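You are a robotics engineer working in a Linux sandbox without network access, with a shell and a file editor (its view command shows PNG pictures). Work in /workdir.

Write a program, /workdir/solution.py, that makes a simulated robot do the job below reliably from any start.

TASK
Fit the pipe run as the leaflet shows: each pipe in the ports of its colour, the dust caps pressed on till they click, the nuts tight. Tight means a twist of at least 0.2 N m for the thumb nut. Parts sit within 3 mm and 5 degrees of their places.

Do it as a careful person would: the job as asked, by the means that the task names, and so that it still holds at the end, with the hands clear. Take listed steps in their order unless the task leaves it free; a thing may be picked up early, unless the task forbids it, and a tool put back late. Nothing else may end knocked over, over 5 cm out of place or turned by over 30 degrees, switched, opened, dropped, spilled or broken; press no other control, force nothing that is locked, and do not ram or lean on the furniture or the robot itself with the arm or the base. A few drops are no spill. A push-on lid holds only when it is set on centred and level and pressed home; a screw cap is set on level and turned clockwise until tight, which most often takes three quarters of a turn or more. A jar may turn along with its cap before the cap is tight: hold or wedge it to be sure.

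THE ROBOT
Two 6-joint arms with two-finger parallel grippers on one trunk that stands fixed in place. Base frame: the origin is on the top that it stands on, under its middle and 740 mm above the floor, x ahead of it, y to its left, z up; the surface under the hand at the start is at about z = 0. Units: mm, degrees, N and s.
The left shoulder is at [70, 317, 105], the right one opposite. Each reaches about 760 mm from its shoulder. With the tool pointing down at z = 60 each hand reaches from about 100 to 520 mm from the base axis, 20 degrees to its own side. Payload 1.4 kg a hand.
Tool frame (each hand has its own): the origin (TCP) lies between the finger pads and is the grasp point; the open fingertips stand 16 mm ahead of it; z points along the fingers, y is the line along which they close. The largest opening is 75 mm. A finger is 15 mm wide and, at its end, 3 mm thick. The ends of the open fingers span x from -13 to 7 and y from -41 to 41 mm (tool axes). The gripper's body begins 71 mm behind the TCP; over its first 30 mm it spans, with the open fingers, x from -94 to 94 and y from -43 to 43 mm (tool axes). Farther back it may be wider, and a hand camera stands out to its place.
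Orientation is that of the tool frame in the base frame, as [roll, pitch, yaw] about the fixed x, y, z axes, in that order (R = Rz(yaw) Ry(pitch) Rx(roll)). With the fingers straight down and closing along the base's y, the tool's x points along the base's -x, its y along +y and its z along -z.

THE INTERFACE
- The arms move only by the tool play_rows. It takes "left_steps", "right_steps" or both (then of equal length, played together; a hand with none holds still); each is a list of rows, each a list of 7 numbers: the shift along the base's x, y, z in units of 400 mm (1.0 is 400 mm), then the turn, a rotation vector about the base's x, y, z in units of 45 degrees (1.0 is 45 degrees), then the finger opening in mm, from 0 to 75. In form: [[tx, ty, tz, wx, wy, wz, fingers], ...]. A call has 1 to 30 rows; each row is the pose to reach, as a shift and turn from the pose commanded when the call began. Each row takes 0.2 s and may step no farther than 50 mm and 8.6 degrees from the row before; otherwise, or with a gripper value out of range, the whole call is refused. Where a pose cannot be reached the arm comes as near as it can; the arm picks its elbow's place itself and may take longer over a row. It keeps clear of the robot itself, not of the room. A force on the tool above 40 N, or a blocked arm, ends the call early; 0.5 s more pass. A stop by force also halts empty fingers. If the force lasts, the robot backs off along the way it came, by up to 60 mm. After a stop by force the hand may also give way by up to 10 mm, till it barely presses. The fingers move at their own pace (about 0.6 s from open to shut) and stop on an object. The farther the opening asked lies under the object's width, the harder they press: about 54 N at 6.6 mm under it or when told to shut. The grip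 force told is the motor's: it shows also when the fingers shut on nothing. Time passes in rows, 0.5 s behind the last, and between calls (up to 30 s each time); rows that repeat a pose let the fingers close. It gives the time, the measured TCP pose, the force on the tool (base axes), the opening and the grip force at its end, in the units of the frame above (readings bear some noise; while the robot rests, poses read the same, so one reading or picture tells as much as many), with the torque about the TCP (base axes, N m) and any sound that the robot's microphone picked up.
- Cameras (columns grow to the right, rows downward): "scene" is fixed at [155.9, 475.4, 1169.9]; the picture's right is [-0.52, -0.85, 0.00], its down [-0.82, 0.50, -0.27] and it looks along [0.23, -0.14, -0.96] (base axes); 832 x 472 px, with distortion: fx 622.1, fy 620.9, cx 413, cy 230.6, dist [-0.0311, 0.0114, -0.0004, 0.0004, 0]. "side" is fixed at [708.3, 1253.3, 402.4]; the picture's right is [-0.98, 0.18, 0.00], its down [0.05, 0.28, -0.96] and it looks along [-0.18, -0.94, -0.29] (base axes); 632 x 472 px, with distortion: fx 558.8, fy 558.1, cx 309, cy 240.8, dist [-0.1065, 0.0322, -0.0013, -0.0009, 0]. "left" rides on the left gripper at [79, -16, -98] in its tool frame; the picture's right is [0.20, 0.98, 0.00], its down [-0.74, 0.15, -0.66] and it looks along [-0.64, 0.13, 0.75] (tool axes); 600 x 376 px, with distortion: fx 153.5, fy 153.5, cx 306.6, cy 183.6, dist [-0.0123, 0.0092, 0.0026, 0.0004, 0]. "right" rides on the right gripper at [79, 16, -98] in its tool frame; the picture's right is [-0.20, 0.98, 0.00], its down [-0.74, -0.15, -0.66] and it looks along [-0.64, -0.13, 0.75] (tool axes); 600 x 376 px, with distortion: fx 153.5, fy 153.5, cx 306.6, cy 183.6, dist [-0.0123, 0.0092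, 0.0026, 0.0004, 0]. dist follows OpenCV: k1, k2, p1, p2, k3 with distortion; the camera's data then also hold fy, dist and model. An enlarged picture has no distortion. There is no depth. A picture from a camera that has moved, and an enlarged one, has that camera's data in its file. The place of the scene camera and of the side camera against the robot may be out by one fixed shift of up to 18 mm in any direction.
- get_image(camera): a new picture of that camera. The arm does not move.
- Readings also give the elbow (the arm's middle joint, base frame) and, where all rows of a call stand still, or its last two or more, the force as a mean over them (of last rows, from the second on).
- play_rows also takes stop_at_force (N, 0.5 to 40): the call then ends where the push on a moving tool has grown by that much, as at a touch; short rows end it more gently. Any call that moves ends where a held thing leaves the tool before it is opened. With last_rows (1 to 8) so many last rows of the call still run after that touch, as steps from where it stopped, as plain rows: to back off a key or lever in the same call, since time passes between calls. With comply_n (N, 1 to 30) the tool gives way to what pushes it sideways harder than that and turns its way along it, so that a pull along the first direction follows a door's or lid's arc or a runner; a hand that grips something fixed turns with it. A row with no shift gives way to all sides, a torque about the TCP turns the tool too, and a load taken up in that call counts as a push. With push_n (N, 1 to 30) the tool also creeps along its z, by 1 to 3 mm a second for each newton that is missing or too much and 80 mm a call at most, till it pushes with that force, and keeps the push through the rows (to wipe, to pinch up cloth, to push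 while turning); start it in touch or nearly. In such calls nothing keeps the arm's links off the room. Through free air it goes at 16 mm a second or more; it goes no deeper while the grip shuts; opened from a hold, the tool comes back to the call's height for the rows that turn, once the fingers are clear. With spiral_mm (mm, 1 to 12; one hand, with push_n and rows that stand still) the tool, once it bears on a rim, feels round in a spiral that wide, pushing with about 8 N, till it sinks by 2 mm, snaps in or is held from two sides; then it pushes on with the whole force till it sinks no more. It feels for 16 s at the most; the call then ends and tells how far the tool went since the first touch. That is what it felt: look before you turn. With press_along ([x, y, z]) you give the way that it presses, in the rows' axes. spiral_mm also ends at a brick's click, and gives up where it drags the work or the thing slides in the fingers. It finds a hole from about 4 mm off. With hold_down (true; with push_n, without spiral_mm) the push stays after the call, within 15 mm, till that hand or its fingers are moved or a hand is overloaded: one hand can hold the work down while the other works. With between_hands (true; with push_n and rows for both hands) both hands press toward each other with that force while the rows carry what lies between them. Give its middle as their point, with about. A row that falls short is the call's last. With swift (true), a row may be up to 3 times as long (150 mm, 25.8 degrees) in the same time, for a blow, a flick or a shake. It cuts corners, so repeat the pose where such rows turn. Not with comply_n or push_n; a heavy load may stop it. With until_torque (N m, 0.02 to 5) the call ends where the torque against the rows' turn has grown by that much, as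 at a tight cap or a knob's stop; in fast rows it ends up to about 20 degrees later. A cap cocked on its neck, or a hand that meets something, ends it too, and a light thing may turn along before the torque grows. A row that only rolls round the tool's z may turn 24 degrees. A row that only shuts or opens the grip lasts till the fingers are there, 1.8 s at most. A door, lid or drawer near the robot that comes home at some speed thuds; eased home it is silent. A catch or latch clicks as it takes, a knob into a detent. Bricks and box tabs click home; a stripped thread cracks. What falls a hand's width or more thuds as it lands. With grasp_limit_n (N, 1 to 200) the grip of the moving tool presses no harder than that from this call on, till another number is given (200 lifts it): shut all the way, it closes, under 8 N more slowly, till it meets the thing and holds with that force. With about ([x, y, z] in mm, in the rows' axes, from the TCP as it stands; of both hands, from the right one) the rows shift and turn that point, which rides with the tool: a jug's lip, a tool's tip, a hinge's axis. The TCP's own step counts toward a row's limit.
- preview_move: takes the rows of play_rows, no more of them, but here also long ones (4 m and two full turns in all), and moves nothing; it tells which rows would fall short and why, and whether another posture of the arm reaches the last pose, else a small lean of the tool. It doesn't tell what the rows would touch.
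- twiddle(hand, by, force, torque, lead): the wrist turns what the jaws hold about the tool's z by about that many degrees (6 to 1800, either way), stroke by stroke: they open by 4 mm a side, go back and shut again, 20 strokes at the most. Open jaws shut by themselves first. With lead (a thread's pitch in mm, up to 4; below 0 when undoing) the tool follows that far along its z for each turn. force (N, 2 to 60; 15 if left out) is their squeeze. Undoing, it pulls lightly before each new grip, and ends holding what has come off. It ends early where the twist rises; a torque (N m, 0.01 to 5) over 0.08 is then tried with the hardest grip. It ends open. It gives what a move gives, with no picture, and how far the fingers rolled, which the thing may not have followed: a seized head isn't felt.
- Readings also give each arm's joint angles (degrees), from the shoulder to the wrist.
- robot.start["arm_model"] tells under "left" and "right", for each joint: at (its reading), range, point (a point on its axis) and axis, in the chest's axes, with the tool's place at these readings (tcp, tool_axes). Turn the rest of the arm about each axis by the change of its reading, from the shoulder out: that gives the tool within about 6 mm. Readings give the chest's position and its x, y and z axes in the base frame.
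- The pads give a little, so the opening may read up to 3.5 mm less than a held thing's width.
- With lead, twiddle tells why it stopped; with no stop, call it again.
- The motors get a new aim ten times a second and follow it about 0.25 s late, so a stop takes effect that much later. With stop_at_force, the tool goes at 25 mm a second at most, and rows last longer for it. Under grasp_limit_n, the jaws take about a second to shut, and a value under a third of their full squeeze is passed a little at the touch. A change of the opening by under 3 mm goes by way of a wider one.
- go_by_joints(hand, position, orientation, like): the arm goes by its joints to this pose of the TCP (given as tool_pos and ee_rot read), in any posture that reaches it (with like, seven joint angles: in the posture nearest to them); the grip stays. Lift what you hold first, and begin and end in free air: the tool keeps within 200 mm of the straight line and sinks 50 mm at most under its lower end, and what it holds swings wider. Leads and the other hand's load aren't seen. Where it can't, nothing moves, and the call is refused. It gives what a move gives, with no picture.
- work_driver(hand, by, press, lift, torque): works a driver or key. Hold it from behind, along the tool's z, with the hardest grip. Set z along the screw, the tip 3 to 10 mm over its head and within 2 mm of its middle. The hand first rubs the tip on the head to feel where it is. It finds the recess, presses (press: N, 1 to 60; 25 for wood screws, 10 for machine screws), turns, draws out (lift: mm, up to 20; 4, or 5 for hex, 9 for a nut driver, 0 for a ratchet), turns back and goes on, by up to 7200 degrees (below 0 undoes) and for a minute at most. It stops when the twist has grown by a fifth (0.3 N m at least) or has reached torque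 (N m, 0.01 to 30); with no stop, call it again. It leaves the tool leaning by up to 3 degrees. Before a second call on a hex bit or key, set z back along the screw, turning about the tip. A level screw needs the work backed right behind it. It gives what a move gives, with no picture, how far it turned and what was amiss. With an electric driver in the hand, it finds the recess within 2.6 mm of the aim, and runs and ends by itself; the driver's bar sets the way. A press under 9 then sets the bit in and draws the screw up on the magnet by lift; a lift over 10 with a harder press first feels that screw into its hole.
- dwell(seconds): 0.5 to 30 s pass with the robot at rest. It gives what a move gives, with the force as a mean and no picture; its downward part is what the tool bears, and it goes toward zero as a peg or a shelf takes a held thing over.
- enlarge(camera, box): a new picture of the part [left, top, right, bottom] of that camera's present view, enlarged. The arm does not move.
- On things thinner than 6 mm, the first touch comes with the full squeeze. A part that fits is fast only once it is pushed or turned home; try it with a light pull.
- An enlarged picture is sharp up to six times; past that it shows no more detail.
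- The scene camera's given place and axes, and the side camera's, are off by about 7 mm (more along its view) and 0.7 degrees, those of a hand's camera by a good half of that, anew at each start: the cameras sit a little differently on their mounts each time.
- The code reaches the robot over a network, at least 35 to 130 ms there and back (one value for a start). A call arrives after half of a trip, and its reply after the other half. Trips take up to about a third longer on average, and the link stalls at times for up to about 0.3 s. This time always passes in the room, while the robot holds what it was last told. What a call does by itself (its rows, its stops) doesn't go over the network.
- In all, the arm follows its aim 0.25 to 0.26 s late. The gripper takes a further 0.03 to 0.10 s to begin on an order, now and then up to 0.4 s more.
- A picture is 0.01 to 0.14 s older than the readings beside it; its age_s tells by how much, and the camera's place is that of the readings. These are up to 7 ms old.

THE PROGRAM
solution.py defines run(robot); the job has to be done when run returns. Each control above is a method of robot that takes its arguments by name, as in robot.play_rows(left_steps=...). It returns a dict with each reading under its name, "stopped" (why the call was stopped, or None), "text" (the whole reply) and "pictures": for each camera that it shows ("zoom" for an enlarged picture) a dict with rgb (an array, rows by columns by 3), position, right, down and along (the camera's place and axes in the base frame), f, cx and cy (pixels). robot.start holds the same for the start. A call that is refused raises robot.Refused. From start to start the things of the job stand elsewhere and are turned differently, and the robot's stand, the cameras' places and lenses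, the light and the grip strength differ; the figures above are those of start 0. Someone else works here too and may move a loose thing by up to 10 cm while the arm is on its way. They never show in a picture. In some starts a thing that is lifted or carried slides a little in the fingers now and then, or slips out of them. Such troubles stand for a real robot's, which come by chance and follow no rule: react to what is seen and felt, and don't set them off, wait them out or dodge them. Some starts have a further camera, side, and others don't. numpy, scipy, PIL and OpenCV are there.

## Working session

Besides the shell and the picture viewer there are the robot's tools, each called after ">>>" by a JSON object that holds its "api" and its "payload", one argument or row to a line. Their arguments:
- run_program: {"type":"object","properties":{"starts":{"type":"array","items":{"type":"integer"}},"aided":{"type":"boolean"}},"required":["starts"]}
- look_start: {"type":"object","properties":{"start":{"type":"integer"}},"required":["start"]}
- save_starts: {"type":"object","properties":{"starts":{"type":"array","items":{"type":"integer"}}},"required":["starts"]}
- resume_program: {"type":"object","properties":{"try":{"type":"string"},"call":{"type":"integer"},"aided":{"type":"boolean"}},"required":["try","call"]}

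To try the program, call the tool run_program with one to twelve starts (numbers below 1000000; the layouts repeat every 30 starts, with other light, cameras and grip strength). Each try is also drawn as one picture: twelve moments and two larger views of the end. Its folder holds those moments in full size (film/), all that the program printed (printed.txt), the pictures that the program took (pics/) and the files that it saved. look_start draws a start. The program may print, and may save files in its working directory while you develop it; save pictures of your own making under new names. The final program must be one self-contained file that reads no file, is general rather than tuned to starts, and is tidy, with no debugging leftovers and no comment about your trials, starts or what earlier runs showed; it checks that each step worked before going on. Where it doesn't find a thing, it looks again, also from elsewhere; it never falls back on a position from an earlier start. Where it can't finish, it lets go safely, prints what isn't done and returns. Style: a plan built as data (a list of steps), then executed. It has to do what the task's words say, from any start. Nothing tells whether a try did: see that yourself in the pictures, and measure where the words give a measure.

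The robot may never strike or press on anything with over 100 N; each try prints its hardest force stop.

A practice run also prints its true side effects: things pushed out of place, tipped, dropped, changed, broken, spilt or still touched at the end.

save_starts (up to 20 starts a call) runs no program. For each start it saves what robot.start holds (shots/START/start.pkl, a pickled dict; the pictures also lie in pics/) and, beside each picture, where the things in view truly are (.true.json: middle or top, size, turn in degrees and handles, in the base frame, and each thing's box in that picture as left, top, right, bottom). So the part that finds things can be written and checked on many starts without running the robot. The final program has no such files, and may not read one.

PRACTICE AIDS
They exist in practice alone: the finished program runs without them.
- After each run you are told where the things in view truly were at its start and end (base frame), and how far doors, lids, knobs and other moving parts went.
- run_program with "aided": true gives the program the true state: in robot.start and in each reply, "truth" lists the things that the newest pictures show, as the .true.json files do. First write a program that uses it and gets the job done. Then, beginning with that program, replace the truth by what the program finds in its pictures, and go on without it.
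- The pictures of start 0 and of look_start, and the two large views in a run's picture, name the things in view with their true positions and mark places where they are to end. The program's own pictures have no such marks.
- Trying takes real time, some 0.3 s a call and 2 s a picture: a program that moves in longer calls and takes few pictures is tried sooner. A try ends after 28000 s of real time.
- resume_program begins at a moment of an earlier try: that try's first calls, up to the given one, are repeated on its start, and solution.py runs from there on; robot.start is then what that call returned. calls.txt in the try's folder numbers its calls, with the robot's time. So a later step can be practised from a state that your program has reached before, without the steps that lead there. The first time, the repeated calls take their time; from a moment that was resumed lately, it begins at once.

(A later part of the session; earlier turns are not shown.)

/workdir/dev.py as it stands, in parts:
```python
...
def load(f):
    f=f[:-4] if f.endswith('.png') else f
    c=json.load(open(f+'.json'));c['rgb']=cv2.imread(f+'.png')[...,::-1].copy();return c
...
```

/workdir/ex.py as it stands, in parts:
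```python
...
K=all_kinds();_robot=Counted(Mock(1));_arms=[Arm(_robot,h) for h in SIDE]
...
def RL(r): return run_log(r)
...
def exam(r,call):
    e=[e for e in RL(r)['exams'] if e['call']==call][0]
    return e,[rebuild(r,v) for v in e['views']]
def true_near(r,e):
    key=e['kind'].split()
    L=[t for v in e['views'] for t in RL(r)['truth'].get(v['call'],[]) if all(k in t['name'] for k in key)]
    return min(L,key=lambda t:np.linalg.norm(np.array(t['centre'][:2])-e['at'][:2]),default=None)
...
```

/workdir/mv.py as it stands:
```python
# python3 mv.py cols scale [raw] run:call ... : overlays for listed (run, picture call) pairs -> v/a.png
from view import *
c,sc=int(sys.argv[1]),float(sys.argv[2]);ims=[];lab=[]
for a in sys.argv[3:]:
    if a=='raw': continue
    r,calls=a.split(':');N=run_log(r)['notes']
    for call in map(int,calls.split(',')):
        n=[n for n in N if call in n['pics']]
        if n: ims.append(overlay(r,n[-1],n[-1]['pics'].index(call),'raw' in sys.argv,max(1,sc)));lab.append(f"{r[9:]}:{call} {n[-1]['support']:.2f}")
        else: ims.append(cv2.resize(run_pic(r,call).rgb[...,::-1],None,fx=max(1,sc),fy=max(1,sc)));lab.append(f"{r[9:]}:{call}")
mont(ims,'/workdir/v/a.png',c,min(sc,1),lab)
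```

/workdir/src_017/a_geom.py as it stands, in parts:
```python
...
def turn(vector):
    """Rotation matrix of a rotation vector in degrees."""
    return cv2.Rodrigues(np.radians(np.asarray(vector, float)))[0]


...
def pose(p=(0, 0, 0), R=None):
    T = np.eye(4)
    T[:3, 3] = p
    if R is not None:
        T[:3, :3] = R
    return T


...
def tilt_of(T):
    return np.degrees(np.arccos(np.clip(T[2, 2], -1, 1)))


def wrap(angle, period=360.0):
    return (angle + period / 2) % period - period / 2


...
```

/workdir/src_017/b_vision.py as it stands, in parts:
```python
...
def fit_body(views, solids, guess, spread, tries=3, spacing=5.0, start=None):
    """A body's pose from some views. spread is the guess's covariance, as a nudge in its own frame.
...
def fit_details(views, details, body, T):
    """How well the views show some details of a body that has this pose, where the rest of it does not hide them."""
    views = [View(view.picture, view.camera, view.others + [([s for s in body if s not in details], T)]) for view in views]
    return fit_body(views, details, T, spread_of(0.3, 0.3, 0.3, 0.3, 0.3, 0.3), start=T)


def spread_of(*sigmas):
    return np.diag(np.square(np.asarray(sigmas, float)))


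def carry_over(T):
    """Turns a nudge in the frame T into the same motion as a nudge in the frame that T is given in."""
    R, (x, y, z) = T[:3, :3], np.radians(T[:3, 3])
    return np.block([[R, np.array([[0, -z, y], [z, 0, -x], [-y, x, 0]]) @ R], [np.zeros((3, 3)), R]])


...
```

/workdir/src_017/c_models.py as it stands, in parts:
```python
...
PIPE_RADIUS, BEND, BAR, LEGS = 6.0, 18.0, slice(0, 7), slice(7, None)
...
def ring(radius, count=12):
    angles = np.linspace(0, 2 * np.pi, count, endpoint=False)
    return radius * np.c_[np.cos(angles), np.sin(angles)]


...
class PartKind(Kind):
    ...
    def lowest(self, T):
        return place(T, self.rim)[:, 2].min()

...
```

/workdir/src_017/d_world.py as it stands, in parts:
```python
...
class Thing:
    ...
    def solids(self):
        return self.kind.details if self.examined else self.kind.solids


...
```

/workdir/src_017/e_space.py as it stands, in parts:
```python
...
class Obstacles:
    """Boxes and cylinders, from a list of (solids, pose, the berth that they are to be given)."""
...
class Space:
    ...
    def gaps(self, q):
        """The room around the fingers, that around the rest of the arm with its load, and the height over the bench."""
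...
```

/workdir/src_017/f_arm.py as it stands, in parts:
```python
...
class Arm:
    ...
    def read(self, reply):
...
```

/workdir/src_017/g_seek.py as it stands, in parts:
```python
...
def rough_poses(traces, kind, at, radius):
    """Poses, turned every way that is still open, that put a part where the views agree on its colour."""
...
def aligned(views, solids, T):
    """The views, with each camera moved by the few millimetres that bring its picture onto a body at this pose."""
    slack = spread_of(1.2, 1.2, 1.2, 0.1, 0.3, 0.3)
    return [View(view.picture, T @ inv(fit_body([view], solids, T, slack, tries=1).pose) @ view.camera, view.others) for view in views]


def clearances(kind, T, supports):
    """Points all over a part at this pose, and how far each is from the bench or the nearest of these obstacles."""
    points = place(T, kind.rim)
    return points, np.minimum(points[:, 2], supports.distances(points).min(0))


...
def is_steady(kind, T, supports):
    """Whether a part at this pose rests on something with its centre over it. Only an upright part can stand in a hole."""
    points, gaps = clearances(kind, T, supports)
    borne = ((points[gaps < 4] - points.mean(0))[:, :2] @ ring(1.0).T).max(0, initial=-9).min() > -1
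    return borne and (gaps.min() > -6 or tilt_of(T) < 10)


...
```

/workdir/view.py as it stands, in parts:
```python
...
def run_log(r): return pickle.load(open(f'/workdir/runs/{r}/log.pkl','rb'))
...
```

View /workdir/v/a.png

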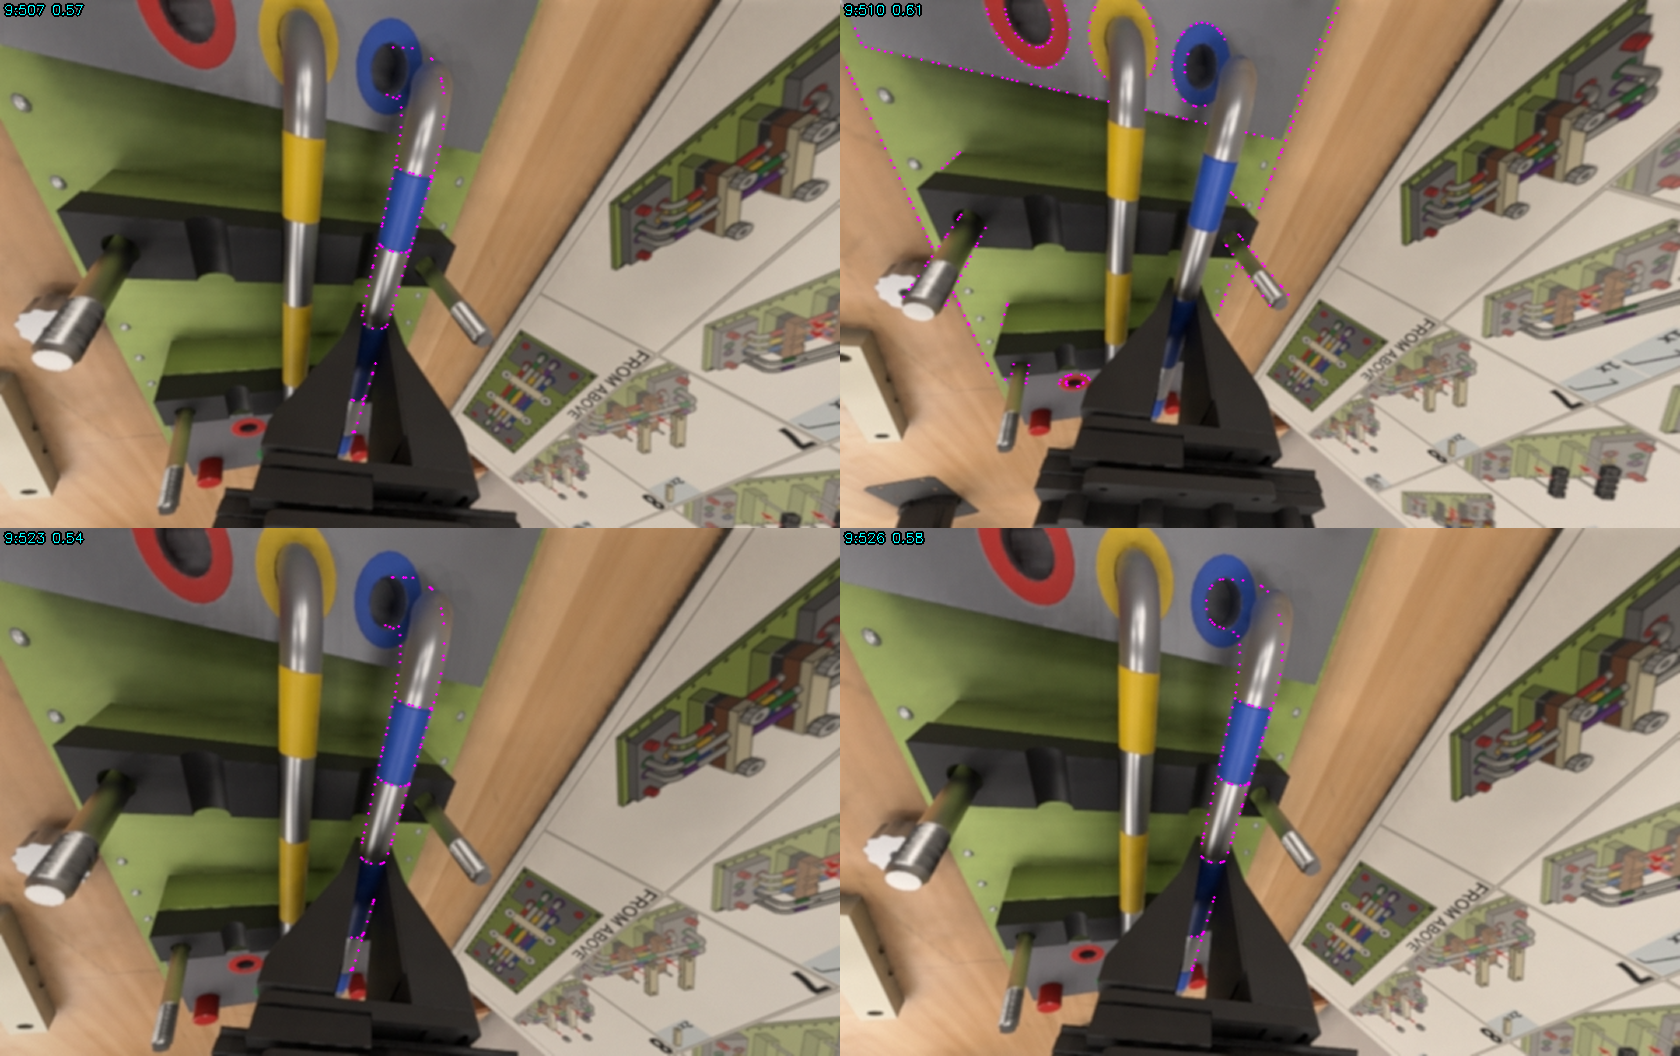

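```bash
cd /workdir && python3 - <<'E'
import glob,re
import numpy as np
rows=[]
for f in sorted(glob.glob('runs/01[467]_start*/log.txt')):
    L=open(f).read().splitlines()
    for i,l in enumerate(L):
        m=re.search(r'carry (\w+) pipe (\w+) (\d )?\[([^\]]*)\] \[([^\]]*)\]',l)
        if not m: continue
        r=np.array(m.group(4).split(),float);p=np.array(m.group(5).split(),float)
        if abs(r[0])<3: rows.append(0);continue
        j=i+1;rim=0;offs=[];end='';w=''
        while j<len(L) and ' carry ' not in L[j]:
            rim+='ON RIM' in L[j]
            o=re.search(r'off plan \[([^\]]*)\]',L[j])
            if o: offs.append(round(float(o.group(1).split()[3]),1))
            if 'closed' in L[j] and not w: w=L[j].split()[3]
            if 'TROUBLE' in L[j] and not end: end=L[j].split('TROUBLE')[1][:50]
            if 'SEATED' in L[j] and not end: end='seated'
            if 'set down' in L[j] and not end: end='set down'
            j+=1
        print(f[5:-8],l.split()[0],m.group(1),r.round(),p[0],'w',w,'rim',rim,offs[:6],end)
print(len(rows))
E
sed -n '/^def pipe_kind/,/^def [a-z]*_kind\|^KINDS/p' src/c_models.py | head -60
```

```text
016_start0 [56 yellow [ 45. -11.  -5.] -1.87 w 10.70 rim 0 [] set down
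016_start12 [379 yellow [-80.   0.   0.] 0.0 w 10.80 rim 0 [] set down
016_start13 [327 blue [-32.  -8.   2.] -66.97 w 11.10 rim 0 [] set down
016_start15 [204 purple [8. 0. 0.] -78.0 w 11.10 rim 0 [] set down
016_start18 [344 purple [50.  0.  0.] -103.6 w 11.20 rim 0 [] set down
016_start18 [387 purple [85.  0.  0.] 0.0 w 11.10 rim 0 [] set down
016_start3 [82 blue [-64.   0.   0.] -66.0 w 11.00 rim 0 [] set down
016_start4 [146 red [-35.   0.   0.] 0.0 w 10.70 rim 0 [] set down
016_start4 [184 red [25.  0.  0.] 0.0 w 11.00 rim 0 [] set down
016_start4 [225 red [-20.   0.   0.] 0.0 w 10.70 rim 0 [] set down
016_start4 [266 red [35.  0.  0.] 0.0 w 11.00 rim 0 [] set down
016_start4 [305 red [ 85. -10.  -9.] -1.87 w 10.70 rim 0 [] set down
016_start5 [212 red [-16.   0.   0.] -82.0 w 10.90 rim 0 [] set down
016_start7 [139 red [-40.  -8.   3.] -66.97 w 11.00 rim 0 [] set down
017_start1 [327 yellow [-8.  0.  0.] -21.0 w 10.80 rim 0 [0.1] seated
017_start1 [398 red [8. 0. 0.] -21.0 w 11.00 rim 0 [0.0] seated
017_start14 [56 blue [-40.  -8.   3.] -21.97 w 10.60 rim 0 [] set down
017_start14 [349 blue [  8. -16.  -1.] -9.93 w 11.00 rim 0 [0.1] seated
017_start14 [421 red [ 8. -8. -1.] -21.97 w 11.20 rim 0 [-0.1] seated
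017_start15 [383 blue [16.  0.  0.] -21.0 w 10.90 rim 0 [-0.0] seated
017_start15 [438 red [8. 0. 0.] -21.0 w 10.80 rim 0 [0.5] seated
017_start15 [557 purple [8. 0. 0.] -92.0 w 11.10 rim 0 [0.3] seated
017_start15 [594 green [8. 0. 0.] -92.0 w 10.90 rim 1 [0.0] seated
017_start17 [396 red [ 8. -8. -1.] -21.97 w 10.70 rim 0 [0.7] seated
017_start18 [301 blue [ 39. -31. -11.] -85.71 w  rim 0 []  Lost the blue pipe is not where it was
017_start18 [361 blue [-130.   -0.   -0.] 0.0 w 11.10 rim 0 [] set down
017_start18 [404 blue [80. 10.  8.] 1.87 w 10.80 rim 0 [] set down
017_start18 [453 blue [-8.  0.  0.] -21.0 w 11.20 rim 0 [0.1] seated
017_start18 [630 purple [ 8. -8. -1.] -78.97 w 11.00 rim 0 [-0.1, 0.3] seated
017_start3 [554 blue [8. 0. 0.] -21.0 w 10.90 rim 0 [-0.5] seated
017_start4 [59 yellow [-8.  0.  0.] -82.0 w 11.10 rim 0 [] set down
017_start4 [303 yellow [8. 0. 0.] -21.0 w 10.90 rim 0 [-0.1] seated
017_start4 [347 blue [8. 0. 0.] -21.0 w 10.80 rim 0 [-0.2] seated
017_start6 [331 blue [-24.   8.  -2.] -7.03 w 11.10 rim 0 [-0.8] seated
017_start6 [372 red [ 8. -8. -1.] -21.97 w 10.90 rim 0 [0.6] seated
017_start9 [427 blue [-16. -24.   3.] -84.85 w 11.10 rim 0 [-5.9]  Trouble the blue pipe sits badly in the fingers
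017_start9 [476 blue [16.  0.  0.] -21.0 w 10.80 rim 10 [-0.2, 0.2, 4.4, 4.0, 4.5, 7.8]  Trouble the blue pipe does not go on
017_start9 [711 blue [80.  0.  0.] 0.0 w 11.00 rim 0 []  Trouble no free way for the left arm
017_start9 [758 blue [-80. -10.   8.] -38.62 w  rim 0 []  Trouble something is in the way of the fingers at
017_start9 [789 blue [-80.  10.  -8.] -34.88 w 10.90 rim 0 []  Trouble no free way for the left arm
42
def pipe_kind(colour):
    half, height, solids = PORTS[colour][0], pipe_height(colour), pipe_solids(colour)
    bands = np.concatenate([np.linspace(a + 4, b - 4, 6) for a, b in pipe_bands(colour)])
    outer = np.vstack([lattice(bands, (-16, 16)), lattice((-42, -36, 36, 42), (-1, 0, 1))])
    balls = [(x, 0, 0, 7) for x in np.linspace(-half + 8, half - 8, 25)]
    balls += [(x, 0, z, 7) for x in (-half, half) for z in np.linspace(7 - height, -10, 6)]
    places = (-21, -8, -66, 8, -82) if half < 120 else (-78, -92, -21, -108, -124)
    usual = [(grip(x, 0, lean, roll, 7.0), k + abs(lean) / 10 + abs(roll) / 12) for k, x in enumerate(places)
             for lean in range(-32, 41, 8) for roll in range(-80, 81, 8)]
    anyhow = [each for roll in range(-180, 180, 5) for each in deep_grips(0, 3.8, (0, -0.35 * half, -0.7 * half), range(-24, 25, 12), roll)]
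    families = [Grips(2 * PIPE_RADIUS, SIDE_ROOM, usual), Grips(2 * PIPE_RADIUS, LET_GO, anyhow, RESCUE_COST)]
    return PartKind(colour + " pipe", solids, RGB[colour], lattice(bands, (0,)), outer, height + 3, stand=height,
                    tips=[(-half, 0, -height), (half, 0, -height)], balls=balls, middle=0.0, area=1200.0, details=solids,
                    families=families, tilts=(0, 2.5), sprawls=(90, 60, 75, 105, 120, 133))


KINDS = {"cap": cap_kind(), "nut": nut_kind(), **{c: block_kind(c) for c in BLOCK_HEIGHT}, **{c: pipe_kind(c) for c in PORTS}}
```

```bash
cd /workdir && sed -n '363,381p' runs/017_start9/log.txt | grep -v shows | sed -E 's/lag \[[^]]*\] //' | cut -c1-175; python3 - <<'E'
from view import *
L=run_log('017_start9')
print([ [v['call'] for v in e['views']] for e in L['exams'] if e['call']<480])
E
python3 mv.py 3 1.0 017_start9:431,439,445,479,481,486
```

```text
[441 652s] hold across 0.18 sup 0.59 [ 0.05 -0.03 -0.1   0.06  0.05  0.  ] 
[441 652s] correct l blue pipe pic [441] ok sup 0.59 n 84 moved [ 0.  -0.  -0.1  0.   0.  -0. ] at [320. 262.  64.]
[442 652s] hold across 0.08 sup 0.60 [ 0.02 -0.02 -0.03  0.05  0.03  0.  ] 
[442 652s] correct l blue pipe pic [442] ok sup 0.60 n 83 moved [ 0. -0. -0.  0.  0.  0.] at [320. 262.  64.]
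[446 660s] hold across 0.36 sup 0.68 [ 0.3  -0.1  -0.07  0.02 -0.17  0.03] 
[446 660s] correct l blue pipe pic [446] ok sup 0.67 n 83 moved [ 0.2 -0.  -0.   0.  -0.1  0. ] at [ 95. 663.  64.]
[448 663s] step 0.45 miss [-3.77 -0.43  0.54 -3.79 -0.23 -2.57] F [ 2.  -3.1  0.2] push -0.24
[449 664s] step -3.01 miss [-3.45 -0.11  0.45 -3.47  0.16 -2.46] F [-0.2 -1.7  1.9] push 0.93
[450 665s] step -3.01 miss [-2.99  0.37  0.06 -3.    0.72 -2.49] F [ 0.5 -0.5  1.9] push 2.08
[451 666s] step -3.21 miss [-2.09  1.32 -1.   -2.09  1.7  -2.82] F [-0.9 -1.1  3.7] push 3.02
[451 666s] set down [-2.09  1.32 -1.   -2.09  1.7  -2.82] 0.57
[458 678s] leads blue pipe [113. 649.]1.15
[460 683s] correct l base plate pic [460] ok sup 0.48 n 288 moved [ 0.3 -2.   0.8 -0.4  0.  -0.1] at [299. 127.   1.]
[467 695s] evidence 0.63
[467 695s] anyhow 300/0.74/1 262/0.69/143 261/0.68/133 261/0.70/44 260/0.64/93
[467 695s] examine blue pipe [113. 649.   9.] pics [461, 463, 465, 467] sup 0.74 n 559 mid [ 95.9 664.4  37.5] tilt 0.85 yaw -123.09 flat True
[476 719s] evidence 0.61
[476 719s] anyhow 671/0.74/21 663/0.72/14 630/0.67/91 630/0.69/91 626/0.71/41
[476 719s] examine blue pipe [ 96. 664.  38.] pics [461, 463, 465, 467, 470, 472, 474, 476] sup 0.74 n 1274 mid [ 95.5 664.5  36.7] tilt 20.68 yaw -122.98 flat False
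[[289, 291, 293, 295], [289, 291, 293, 295, 298, 300, 302, 304], [461, 463, 465, 467], [461, 463, 465, 467, 470, 472, 474, 476]]Traceback (most recent call last):
  File "/workdir/mv.py", line 10, in <module>
    else: ims.append(cv2.resize(run_pic(r,call).rgb[...,::-1],None,fx=max(1,sc),fy=max(1,sc)));lab.append(f"{r[9:]}:{call}")
                                ~~~~~~~^^^^^^^^
  File "/workdir/view.py", line 7, in run_pic
    return Picture(load(F[C.index(call)-len(C)]))
                          ~~~~~~~^^^^^^
ValueError: 445 is not in list
```

View /workdir/v/a.png

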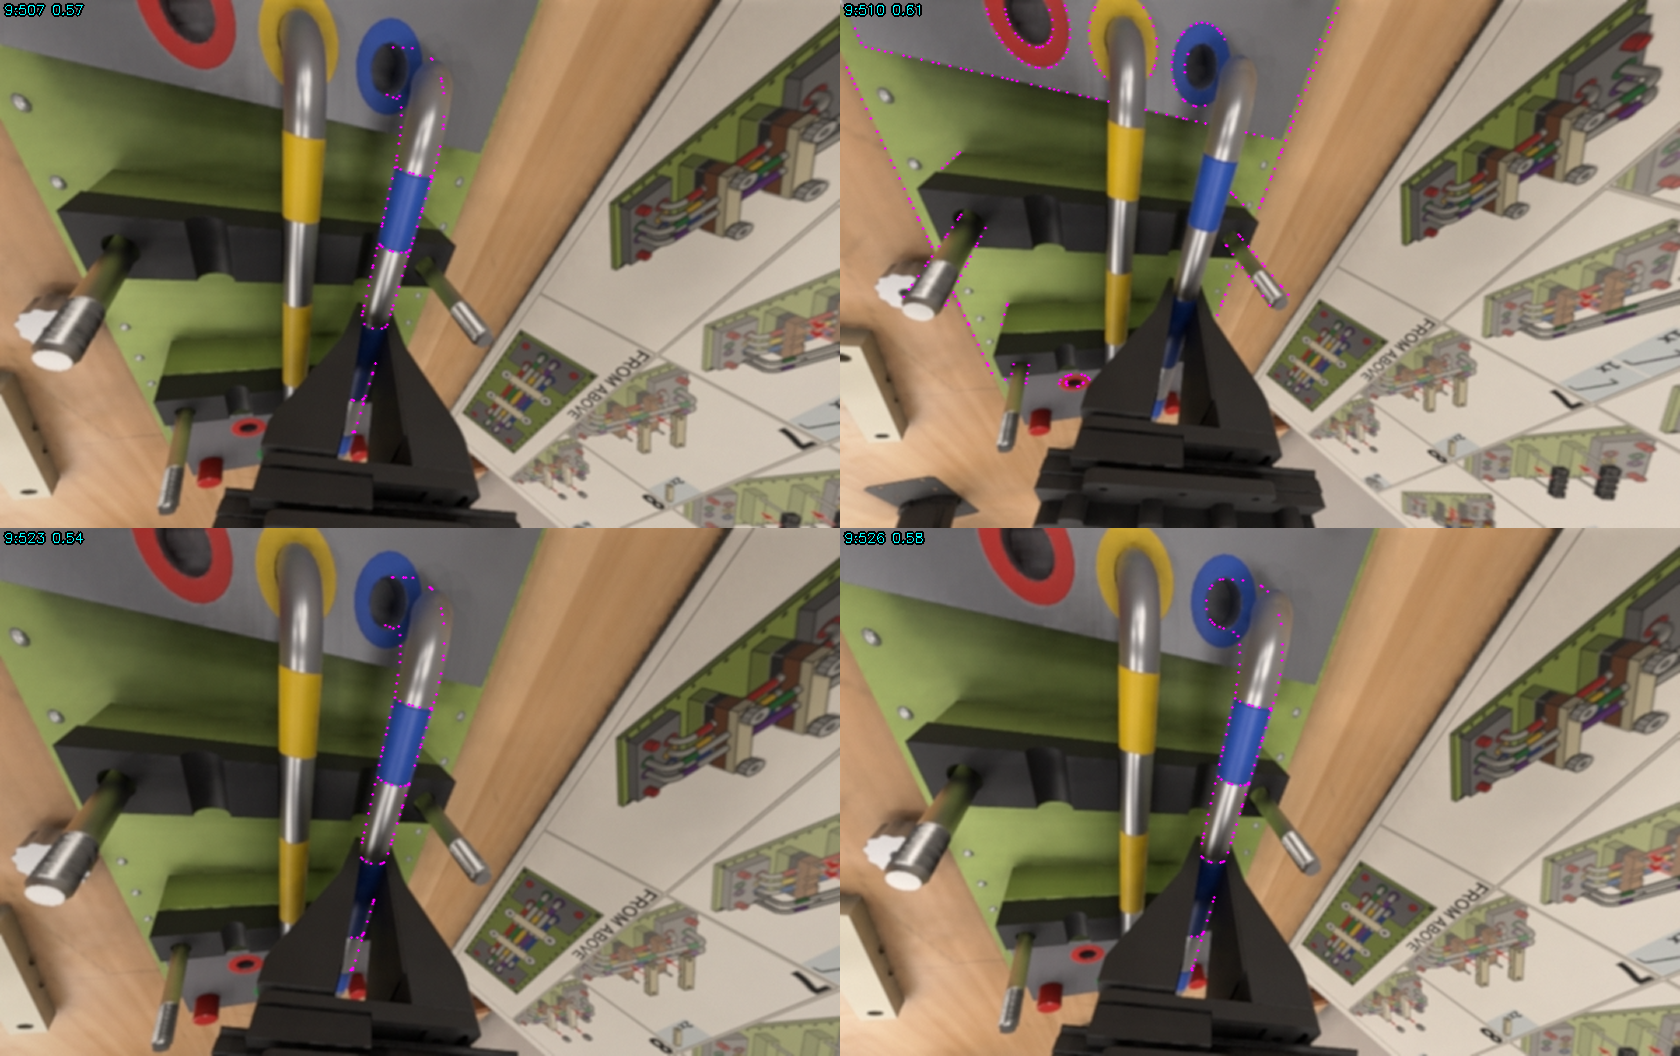

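```bash
cd /workdir && cat ex.py && cat t51.py && python3 ex.py 017_start9:476
```

```text
# offline replay of examinations: python3 ex.py RUN:CALL ... -> v/a.png
from view import *
from mock import Mock
from functools import lru_cache
K=all_kinds();_robot=Counted(Mock(1));_arms=[Arm(_robot,h) for h in SIDE]
@lru_cache(4)
def RL(r): return run_log(r)
def rebuild(r,v):
    for a,(q,terms,w) in zip(_arms,v['arms']): a.q,a.terms,a.width=q,terms,w
    robot=[(POLE,np.eye(4))]+[p for a in _arms for p in a.solids()]
    others=[(K[n].solids,T) for n,T in v['things'] if n!='room']+robot
    screens=robot+[(K[n].solids,T) for n,T in v['things'] if n=='leaflet']
    p=run_pic(r,v['call']);p.call=v['call']
    return Trace(p,v['camera'].copy(),others,screens,v['gain'],K[v['kind']])
def exam(r,call):
    e=[e for e in RL(r)['exams'] if e['call']==call][0]
    return e,[rebuild(r,v) for v in e['views']]
def true_near(r,e):
    key=e['kind'].split()
    L=[t for v in e['views'] for t in RL(r)['truth'].get(v['call'],[]) if all(k in t['name'] for k in key)]
    return min(L,key=lambda t:np.linalg.norm(np.array(t['centre'][:2])-e['at'][:2]),default=None)
def show(traces,kind,T,zoom=True):
    ims=[]
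    for t in traces:
        whole=kind.details
        im=t.picture.rgb[...,::-1].copy() if T is None else draw(t.picture,t.camera,whole,T,t.others,1,spacing=7)
        ims.append(im)
    return ims
if __name__=='__main__':
    ims=[];lab=[]
    for a in sys.argv[1:]:
        s,c=a.split(':');r='016_start'+s if '_' not in s else s;e,tr=exam(r,int(c));t=true_near(r,e);print(a,e['kind'],t and (t['centre'],t['tilt'],t['yaw']))
        ims+=show(tr,K[e['kind']],e['pose']);lab+=[f"{a} {x.picture.call}" for x in tr]
    mont(ims,'v/a.png',4,0.62,lab)
from t48 import *
for a in sys.argv[1:]:
    s,c=a.split(':');e,tr=exam('016_start'+s,int(c));k=K[e['kind']];t0=time.time();f=fit_anyhow(tr,k,e['at'],e['radius']);print(a,DBG['lines'][-1],f and place(f.pose,k.middle),round(time.time()-t0))
017_start9:476 blue pipe None
```

View /workdir/v/a.png

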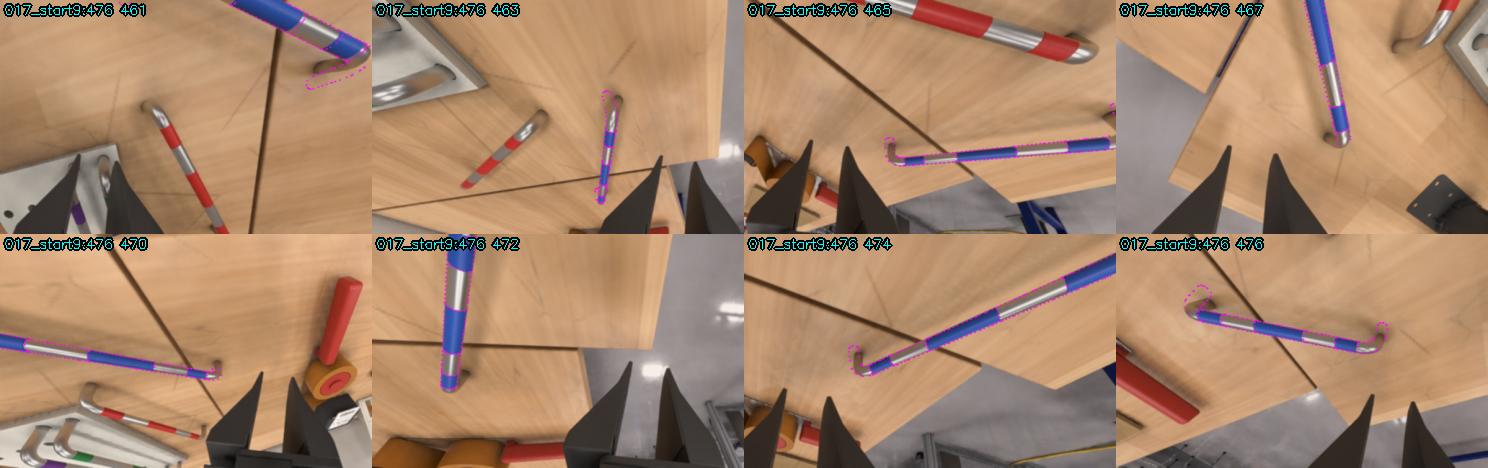

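```bash
cd /workdir && cat > t53.py <<'E'
from ex import *
def rolls(r,c):
    e,traces=exam(r,c);kind=K[e['kind']];at,radius=e['at'],e['radius']
    supports = Obstacles([(solids, T, 0.0) for solids, T in traces[-1].others])
    about_middle = carry_over(pose(kind.middle))
    spread = about_middle @ spread_of(7, 3, 3, 10, 2, 2) @ about_middle.T
    poses = rough_poses(traces, kind, at, radius)
    bar = fit_body(traces, kind.solids[BAR], poses[0], spread_of(6, 2.5, 2.5, 0.01, 2, 2)).pose
    views = aligned(traces, kind.solids[BAR], bar)
    bar = fit_body(views, kind.solids[BAR], bar, spread, start=bar).pose
    print('bar',bar[:3,3].round(1))
    for roll in range(-180,180,10):
        T=bar @ pose(R=turn((roll + np.degrees(np.arctan2(-bar[2, 1], bar[2, 2])), 0, 0)))
        if kind.lowest(T)>-16:
            f=fit_body(views, kind.solids, T, spread_of(0.3, 0.3, 0.3, 3, 0.1, 0.1), tries=1)
            print(roll,'tilt %.0f low %.1f n %.0f sup %.2f merit %.0f'%(tilt_of(f.pose),kind.lowest(f.pose),f.count,f.support,f.count*(.94*f.support-.2)),is_steady(kind,f.pose,supports), np.round(clearances(kind,f.pose,supports)[1].min(),1))
if __name__=='__main__': rolls(sys.argv[1],int(sys.argv[2]))
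E
python3 t53.py 017_start9 476 | awk 'NR==1 || ($1>=-50 && $1<=50) || $1==90 || $1==-90'; sed -n '/^def fit_body/,/^def match_pattern/p' src/b_vision.py
```

```text
bar [ 95.5 664.5  36.8]
-90 tilt 91 low 30.4 n 1370 sup 0.69 merit 611 False 30.4
-50 tilt 51 low 7.3 n 1307 sup 0.71 merit 611 False 7.3
-40 tilt 44 low 4.2 n 1304 sup 0.71 merit 615 False 4.2
-30 tilt 31 low -0.2 n 1284 sup 0.72 merit 615 False -0.2
-20 tilt 14 low -2.9 n 1304 sup 0.72 merit 625 True -2.9
-10 tilt 1 low -2.8 n 1273 sup 0.68 merit 555 True -2.8
0 tilt 1 low -2.8 n 1273 sup 0.68 merit 554 True -2.8
10 tilt 1 low -2.8 n 1271 sup 0.68 merit 555 True -2.8
20 tilt 21 low -2.3 n 1274 sup 0.74 merit 634 True -2.3
30 tilt 30 low -0.5 n 1341 sup 0.62 merit 510 False -0.5
40 tilt 41 low 3.1 n 1336 sup 0.71 merit 626 False 3.1
50 tilt 51 low 7.3 n 1350 sup 0.70 merit 621 False 7.3
90 tilt 91 low 30.4 n 1410 sup 0.67 merit 611 False 30.4
def fit_body(views, solids, guess, spread, tries=3, spacing=5.0, start=None):
    """A body's pose from some views. spread is the guess's covariance, as a nudge in its own frame.

    With start, a pose that already lies about right in the pictures, there is no search."""
    def visible(T):
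        edges = [Edges(view, solids, T, spacing) for view in views]
        return [e for e in edges if len(e.points) > 3]

    def merit(fit):
        off = nudge_of(inv(guess) @ fit.pose)
        return fit.support * min(1.0, fit.count / 15) - 0.004 * off @ prior @ off

    edges, prior = visible(guess if start is None else start), np.linalg.inv(spread)
    if not edges:
        return Fit(guess, np.zeros((6, 6)), 0.0, 0.0)
    if start is not None:
        return refine(edges, start, guess, prior, 3.0)
    starts, step = coarse_search(edges, guess, np.linalg.cholesky(spread), tries)
    fits = []
    for first in starts:
        fit = refine(edges, guess @ nudge(first), guess, prior, 1.5 * step)
        again = visible(fit.pose)
        fits.append(refine(again, fit.pose, guess, prior, 2.0) if again else fit)
    return max(fits, key=merit)


def fit_details(views, details, body, T):
    """How well the views show some details of a body that has this pose, where the rest of it does not hide them."""
    views = [View(view.picture, view.camera, view.others + [([s for s in body if s not in details], T)]) for view in views]
    return fit_body(views, details, T, spread_of(0.3, 0.3, 0.3, 0.3, 0.3, 0.3), start=T)


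def spread_of(*sigmas):
    return np.diag(np.square(np.asarray(sigmas, float)))


def carry_over(T):
    """Turns a nudge in the frame T into the same motion as a nudge in the frame that T is given in."""
    R, (x, y, z) = T[:3, :3], np.radians(T[:3, 3])
    return np.block([[R, np.array([[0, -z, y], [z, 0, -x], [-y, x, 0]]) @ R], [np.zeros((3, 3)), R]])


# ---------------------------------------------------------------- finding a coloured shape on the bench

def match_pattern(pictures, masks, camera, gain, kind, count):
```

```bash
cd /workdir && cat t48.py | head -30; cat > t54.py <<'E'
# roll profiles of all pipe exams -> rolls_K.pkl
from ex import *
import glob,pickle
k,n=map(int,sys.argv[1].split('/'))
jobs=[]
for f in sorted(glob.glob('runs/01[67]_start*/log.pkl')):
    r=f.split('/')[1]
    for e in RL(r)['exams']:
        if 'pipe' in e['kind'] and e['support'] and e['support']>0.4: jobs.append((r,e['call']))
out=[]
for r,c in jobs[k::n]:
    e,traces=exam(r,c);kind=K[e['kind']];at,radius=e['at'],e['radius'];t=true_near(r,e)
    about_middle = carry_over(pose(kind.middle))
    spread = about_middle @ spread_of(7, 3, 3, 10, 2, 2) @ about_middle.T
    poses = rough_poses(traces, kind, at, radius)
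    bar = fit_body(traces, kind.solids[BAR], poses[0], spread_of(6, 2.5, 2.5, 0.01, 2, 2)).pose
    views = aligned(traces, kind.solids[BAR], bar)
    bar = fit_body(views, kind.solids[BAR], bar, spread, start=bar).pose
    supports = Obstacles([(solids, T, 0.0) for solids, T in traces[-1].others])
    prof=[]
    for roll in range(-180,180,4):
        T=bar @ pose(R=turn((roll + np.degrees(np.arctan2(-bar[2, 1], bar[2, 2])), 0, 0)))
        if kind.lowest(T)>-10:
            f=fit_details(views, kind.solids[LEGS], kind.solids, T)
            prof.append((roll,f.count,f.support,T,*clearances(kind,T,supports)))
    out.append((r,c,e['kind'],len(traces),t and (t['centre'],t['tilt']),tilt_of(e['pose']),bar,prof))
pickle.dump(out,open(f'/tmp/rolls_{k}.pkl','wb'));print(len(jobs))
E
(timeout 570 python3 t54.py 0/2 & timeout 570 python3 t54.py 1/2; wait)
```

```text
# evaluate fit_anyhow (from f2.py if present) on exams.pkl: python3 t48.py KINDWORD[,..] [pos|neg|all] [k/n]
from ex import *
if os.path.exists('f2.py'): exec(open('f2.py').read())
CAPS={(18,219):(424,-260,9,180),(3,323):(273,-212,21,90),(3,373):(274,-608,9,0),(4,412):(264,-334,9,0),(5,77):(560,-427,9,180),(5,113):(46,-562,9,90),(6,122):(297,-16,43,90),(6,161):(103,-97,9,0),(10,222):(302,-80,43,0),(12,439):(277,-58,9,0),(16,276):(363,-91,43,0),(16,287):(363,-91,43,0)}
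def cached(r,call):
    f=f'/tmp/ex_{r}_{call}.pkl'
    e=[e for e in RL(r)['exams'] if e['call']==call][0]
    return exam(r,call)
def cases(words,mode):
    for r,call,kind,t in pickle.load(open('exams.pkl','rb')):
        s=int(r.split('start')[1])
        if (s,call) in CAPS and r[:3]=='016': t=dict(centre=CAPS[s,call][:3],tilt=CAPS[s,call][3])
        if any(w in kind for w in words) and (mode=='all' or (mode=='pos')==bool(t)): yield r,s,call,kind,t
if __name__=='__main__':
    a=sys.argv;i,n=map(int,(a[3] if len(a)>3 else '0/1').split('/'))
    for r,s,call,kind,t in list(cases(a[1].split(','),a[2]))[i::n]:
        e,tr=exam(r,call);k=K[kind];DBG['lines'].clear();t0=time.time();fit=fit_anyhow(tr,k,e['at'],e['radius'])
        o=f"{s}:{call} {kind[:3]} T{t['tilt'] if t else '-'} "
        if fit:
            c=place(fit.pose,(k.low+k.high)/2);d=np.linalg.norm(c-t['centre']) if t else 0;bad=t and (d>17 or abs(tilt_of(fit.pose)-t['tilt'])>10)
            o+=f"t{tilt_of(fit.pose):.0f} d{d:.0f} z{c[2]:.0f} s{fit.support:.2f} n{fit.count:.0f} {'BAD' if bad else ''} "+(' '.join(l.split('] ')[1] for l in DBG['lines'] if 'anyhow' in l)[7:] if bad or len(a)>4 else '')
        print(o+f" {time.time()-t0:.0f}s",flush=True)
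        pickle.dump(fit and fit.pose,open(f'/tmp/fit_{s}_{call}.pkl','wb'))
38
38
```

```bash
cd /workdir && cat > t55.py <<'E'
from ex import *
import pickle
A=sorted([a for k in (0,1) for a in pickle.load(open(f'/tmp/rolls_{k}.pkl','rb'))],key=lambda a:(a[0],a[1]))
def steady(points,gaps,T,slack):
    touch=gaps<max(gaps.min(),-3)+slack
    if gaps.min()>4: return False
    borne=((points[touch]-points.mean(0))[:,:2]@ring(1.0).T).max(0,initial=-9).min()>-1
    return borne and (gaps.min()>-6 or tilt_of(T)<10)
for r,c,kind,nv,t,old,bar,prof in A:
    roll=np.array([p[0] for p in prof]);n=np.array([p[1] for p in prof]);s=np.array([p[2] for p in prof])
    st=np.array([steady(p[4],p[5],p[3],3.5) for p in prof]);m=n*(s-0.2);std=np.abs(wrap(roll,90))<5
    m2=n*(s-0.2)+n.mean()*(0.12*st+0.06*(st&std))
    o=np.argsort(-m);second=[i for i in o if abs(wrap(roll[i]-roll[o[0]],360))>14][0]
    print(r[1:3],r[9:],c,kind[:3],nv,'T',t and t[1],'z%.0f'%bar[2,3],'old %.0f'%old,'| legs',roll[o[0]],'%.2f n%.0f'%(s[o[0]],n[o[0]]),'2nd',roll[second],'%.2f'%s[second],'| prior',roll[m2.argmax()],'steady',*roll[st][:12])
E
python3 t55.py
```

```text
16 0 108 yel 4 T 0 z39 old 1 | legs 0 0.49 n60 2nd -16 0.16 | prior 0 steady -20 -16 -12 -8 -4 0 4 8 12 16 20
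16 10 143 gre 4 T 1 z75 old 3 | legs 0 0.39 n68 2nd 16 0.20 | prior 0 steady -20 -16 -12 -8 -4 0 4 8 12 16 20
16 10 185 gre 4 T 0 z62 old 0 | legs 0 0.67 n57 2nd -24 0.18 | prior 0 steady -8 -4 0 4 8
16 12 378 yel 4 T 90 z7 old 88 | legs 92 0.43 n112 2nd 76 0.30 | prior 92 steady -180 -176 -172 -168 -164 -160 -156 -152 -148 -144 -140 -136
16 12 415 yel 4 T 0 z37 old 1 | legs 0 0.70 n53 2nd 16 0.23 | prior 0 steady -12 -8 -4 0 4 8 12
16 13 326 blu 4 T 84 z33 old 81 | legs -84 0.47 n160 2nd -68 0.27 | prior -84 steady
16 13 360 blu 4 T 0 z38 old 1 | legs 0 0.59 n57 2nd -16 0.21 | prior 0 steady -16 -12 -8 -4 0 4 8 12 16
16 15 203 blu 4 T 5 z46 old 30 | legs 0 0.33 n69 2nd -16 0.22 | prior 0 steady -116 -112 -24 -20 -16 -12 -8 -4 0 4 8 12
16 16 248 gre 4 T 0 z76 old 0 | legs 0 0.49 n50 2nd 16 0.25 | prior 0 steady -180 -176 -172 -168 -164 -160 -156 -152 -148 -144 -140 -136
16 18 343 pur 4 T 90 z7 old 50 | legs -92 0.32 n132 2nd 92 0.11 | prior -92 steady -180 -176 -172 -168 -164 -160 -156 -152 -148 -144 -140 -136
16 18 387 pur 4 T 90 z8 old 85 | legs 92 0.31 n58 2nd 108 0.21 | prior 92 steady -180 -176 -172 -168 -164 -160 -156 -152 -148 -144 -140 -136
16 18 418 pur 4 T 5 z74 old 5 | legs 0 0.62 n65 2nd 20 0.21 | prior 0 steady
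16 3 81 blu 4 T 78 z21 old 67 | legs -80 0.44 n125 2nd -64 0.36 | prior -80 steady -180 -176 -84 -80 -76 76 80 84 116 120 132 136
16 3 114 blu 4 T 0 z38 old 0 | legs 0 0.61 n69 2nd -16 0.28 | prior 0 steady -36 -32 -28 -24 -20 -16 -12 -8 -4 0 4 8
16 4 145 red 4 T 121 z5 old 35 | legs 124 0.40 n119 2nd 108 0.19 | prior 124 steady -180 -176 -172 -168 -164 -160 -156 -152 -148 -144 -140 -136
16 4 184 red 4 T 90 z6 old 26 | legs -88 0.35 n104 2nd -104 0.15 | prior -88 steady -180 -176 -172 -168 -164 -160 -156 -152 -148 -144 -140 -136
16 4 225 red 4 T 90 z7 old 21 | legs -88 0.33 n75 2nd -104 0.19 | prior -88 steady -180 -176 -172 -168 -164 -160 -156 -152 -148 -144 -140 -136
16 4 266 red 4 T 90 z9 old 41 | legs 88 0.26 n125 2nd 72 0.21 | prior 88 steady -180 -176 -172 -168 -164 -160 -156 -152 -148 -144 -140 -136
16 4 305 red 4 T 90 z6 old 90 | legs 92 0.42 n98 2nd 76 0.27 | prior 92 steady -180 -176 -172 -168 -164 -160 -156 -152 -148 -144 -140 -136
16 4 348 red 4 T 0 z38 old 10 | legs 0 0.58 n84 2nd -20 0.24 | prior 0 steady -20 -16 -12 -8 -4 0 4 8 12 16 20
16 5 211 yel 4 T 10 z45 old 9 | legs -8 0.56 n45 2nd -24 0.28 | prior -4 steady -180 -176 -172 -168 -164 -160 -156 -152 -148 -144 -140 -136
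16 6 189 red 4 T 0 z54 old 0 | legs 0 0.57 n43 2nd 20 0.29 | prior 0 steady -20 -16 -12 -8 -4 0 4 8 12 16 20
16 7 138 red 4 T 24 z69 old 24 | legs -16 0.49 n145 2nd 0 0.21 | prior -16 steady -36 -32 -28 -24 -20 -16 -12 -8 -4 0 4 8
16 7 171 red 4 T 0 z38 old 0 | legs 0 0.63 n33 2nd -16 0.16 | prior 0 steady -36 -32 -28 -24 -20 -16 -12 -8 -4 0 4 8
17 18 319 blu 4 T None z6 old 132 | legs 132 0.40 n130 2nd 80 0.29 | prior 132 steady -180 -176 -172 -168 -164 -160 -156 -152 -148 -144 -140 -136
17 18 328 blu 8 T None z5 old 132 | legs -132 0.41 n259 2nd -96 0.32 | prior -132 steady -180 -176 -172 -168 -164 -160 -156 -152 -148 -144 -140 -136
17 18 396 blu 4 T None z8 old 90 | legs 88 0.32 n146 2nd 120 0.16 | prior 88 steady -180 -176 -172 -168 -164 -160 -156 -152 -148 -144 -140 -136
17 18 404 blu 8 T None z7 old 90 | legs 88 0.34 n260 2nd 104 0.18 | prior 88 steady -180 -176 -172 -168 -164 -160 -156 -152 -148 -144 -140 -136
17 18 444 blu 4 T None z38 old 1 | legs 0 0.52 n58 2nd -16 0.19 | prior 0 steady -32 -28 -24 -20 -16 -12 -8 -4 0 4 8 12
17 18 453 blu 8 T None z38 old 2 | legs 0 0.44 n120 2nd 16 0.20 | prior 0 steady
17 9 467 blu 4 T None z38 old 1 | legs 0 0.59 n55 2nd -16 0.18 | prior 0 steady -20 -16 -12 -8 -4 0 4 8 12 16 20
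17 9 476 blu 8 T None z37 old 21 | legs 0 0.58 n92 2nd -16 0.21 | prior 0 steady -20 -16 -12 -8 -4 0 4 8 12 16 20
17 9 703 blu 4 T None z6 old 90 | legs -92 0.29 n131 2nd -108 0.18 | prior -92 steady -180 -176 -172 -168 -164 -160 -156 -152 -148 -144 -140 -136
17 9 711 blu 8 T None z6 old 86 | legs -92 0.29 n247 2nd -76 0.23 | prior -92 steady -180 -176 -172 -168 -164 -160 -156 -152 -148 -144 -140 -136
17 9 749 blu 4 T None z5 old 90 | legs -92 0.31 n119 2nd -76 0.33 | prior -92 steady -180 -176 -172 -168 -164 -160 -156 -152 -148 -144 -140 -136
17 9 758 blu 8 T None z6 old 89 | legs 88 0.29 n261 2nd 108 0.19 | prior 88 steady -180 -176 -172 -168 -164 -160 -156 -152 -148 -144 -140 -136
17 9 780 blu 4 T None z6 old 90 | legs 92 0.29 n134 2nd 76 0.26 | prior 92 steady -180 -176 -172 -168 -164 -160 -156 -152 -148 -144 -140 -136
17 9 789 blu 8 T None z6 old 90 | legs 92 0.30 n238 2nd 76 0.26 | prior 92 steady -180 -176 -172 -168 -164 -160 -156 -152 -148 -144 -140 -136
```

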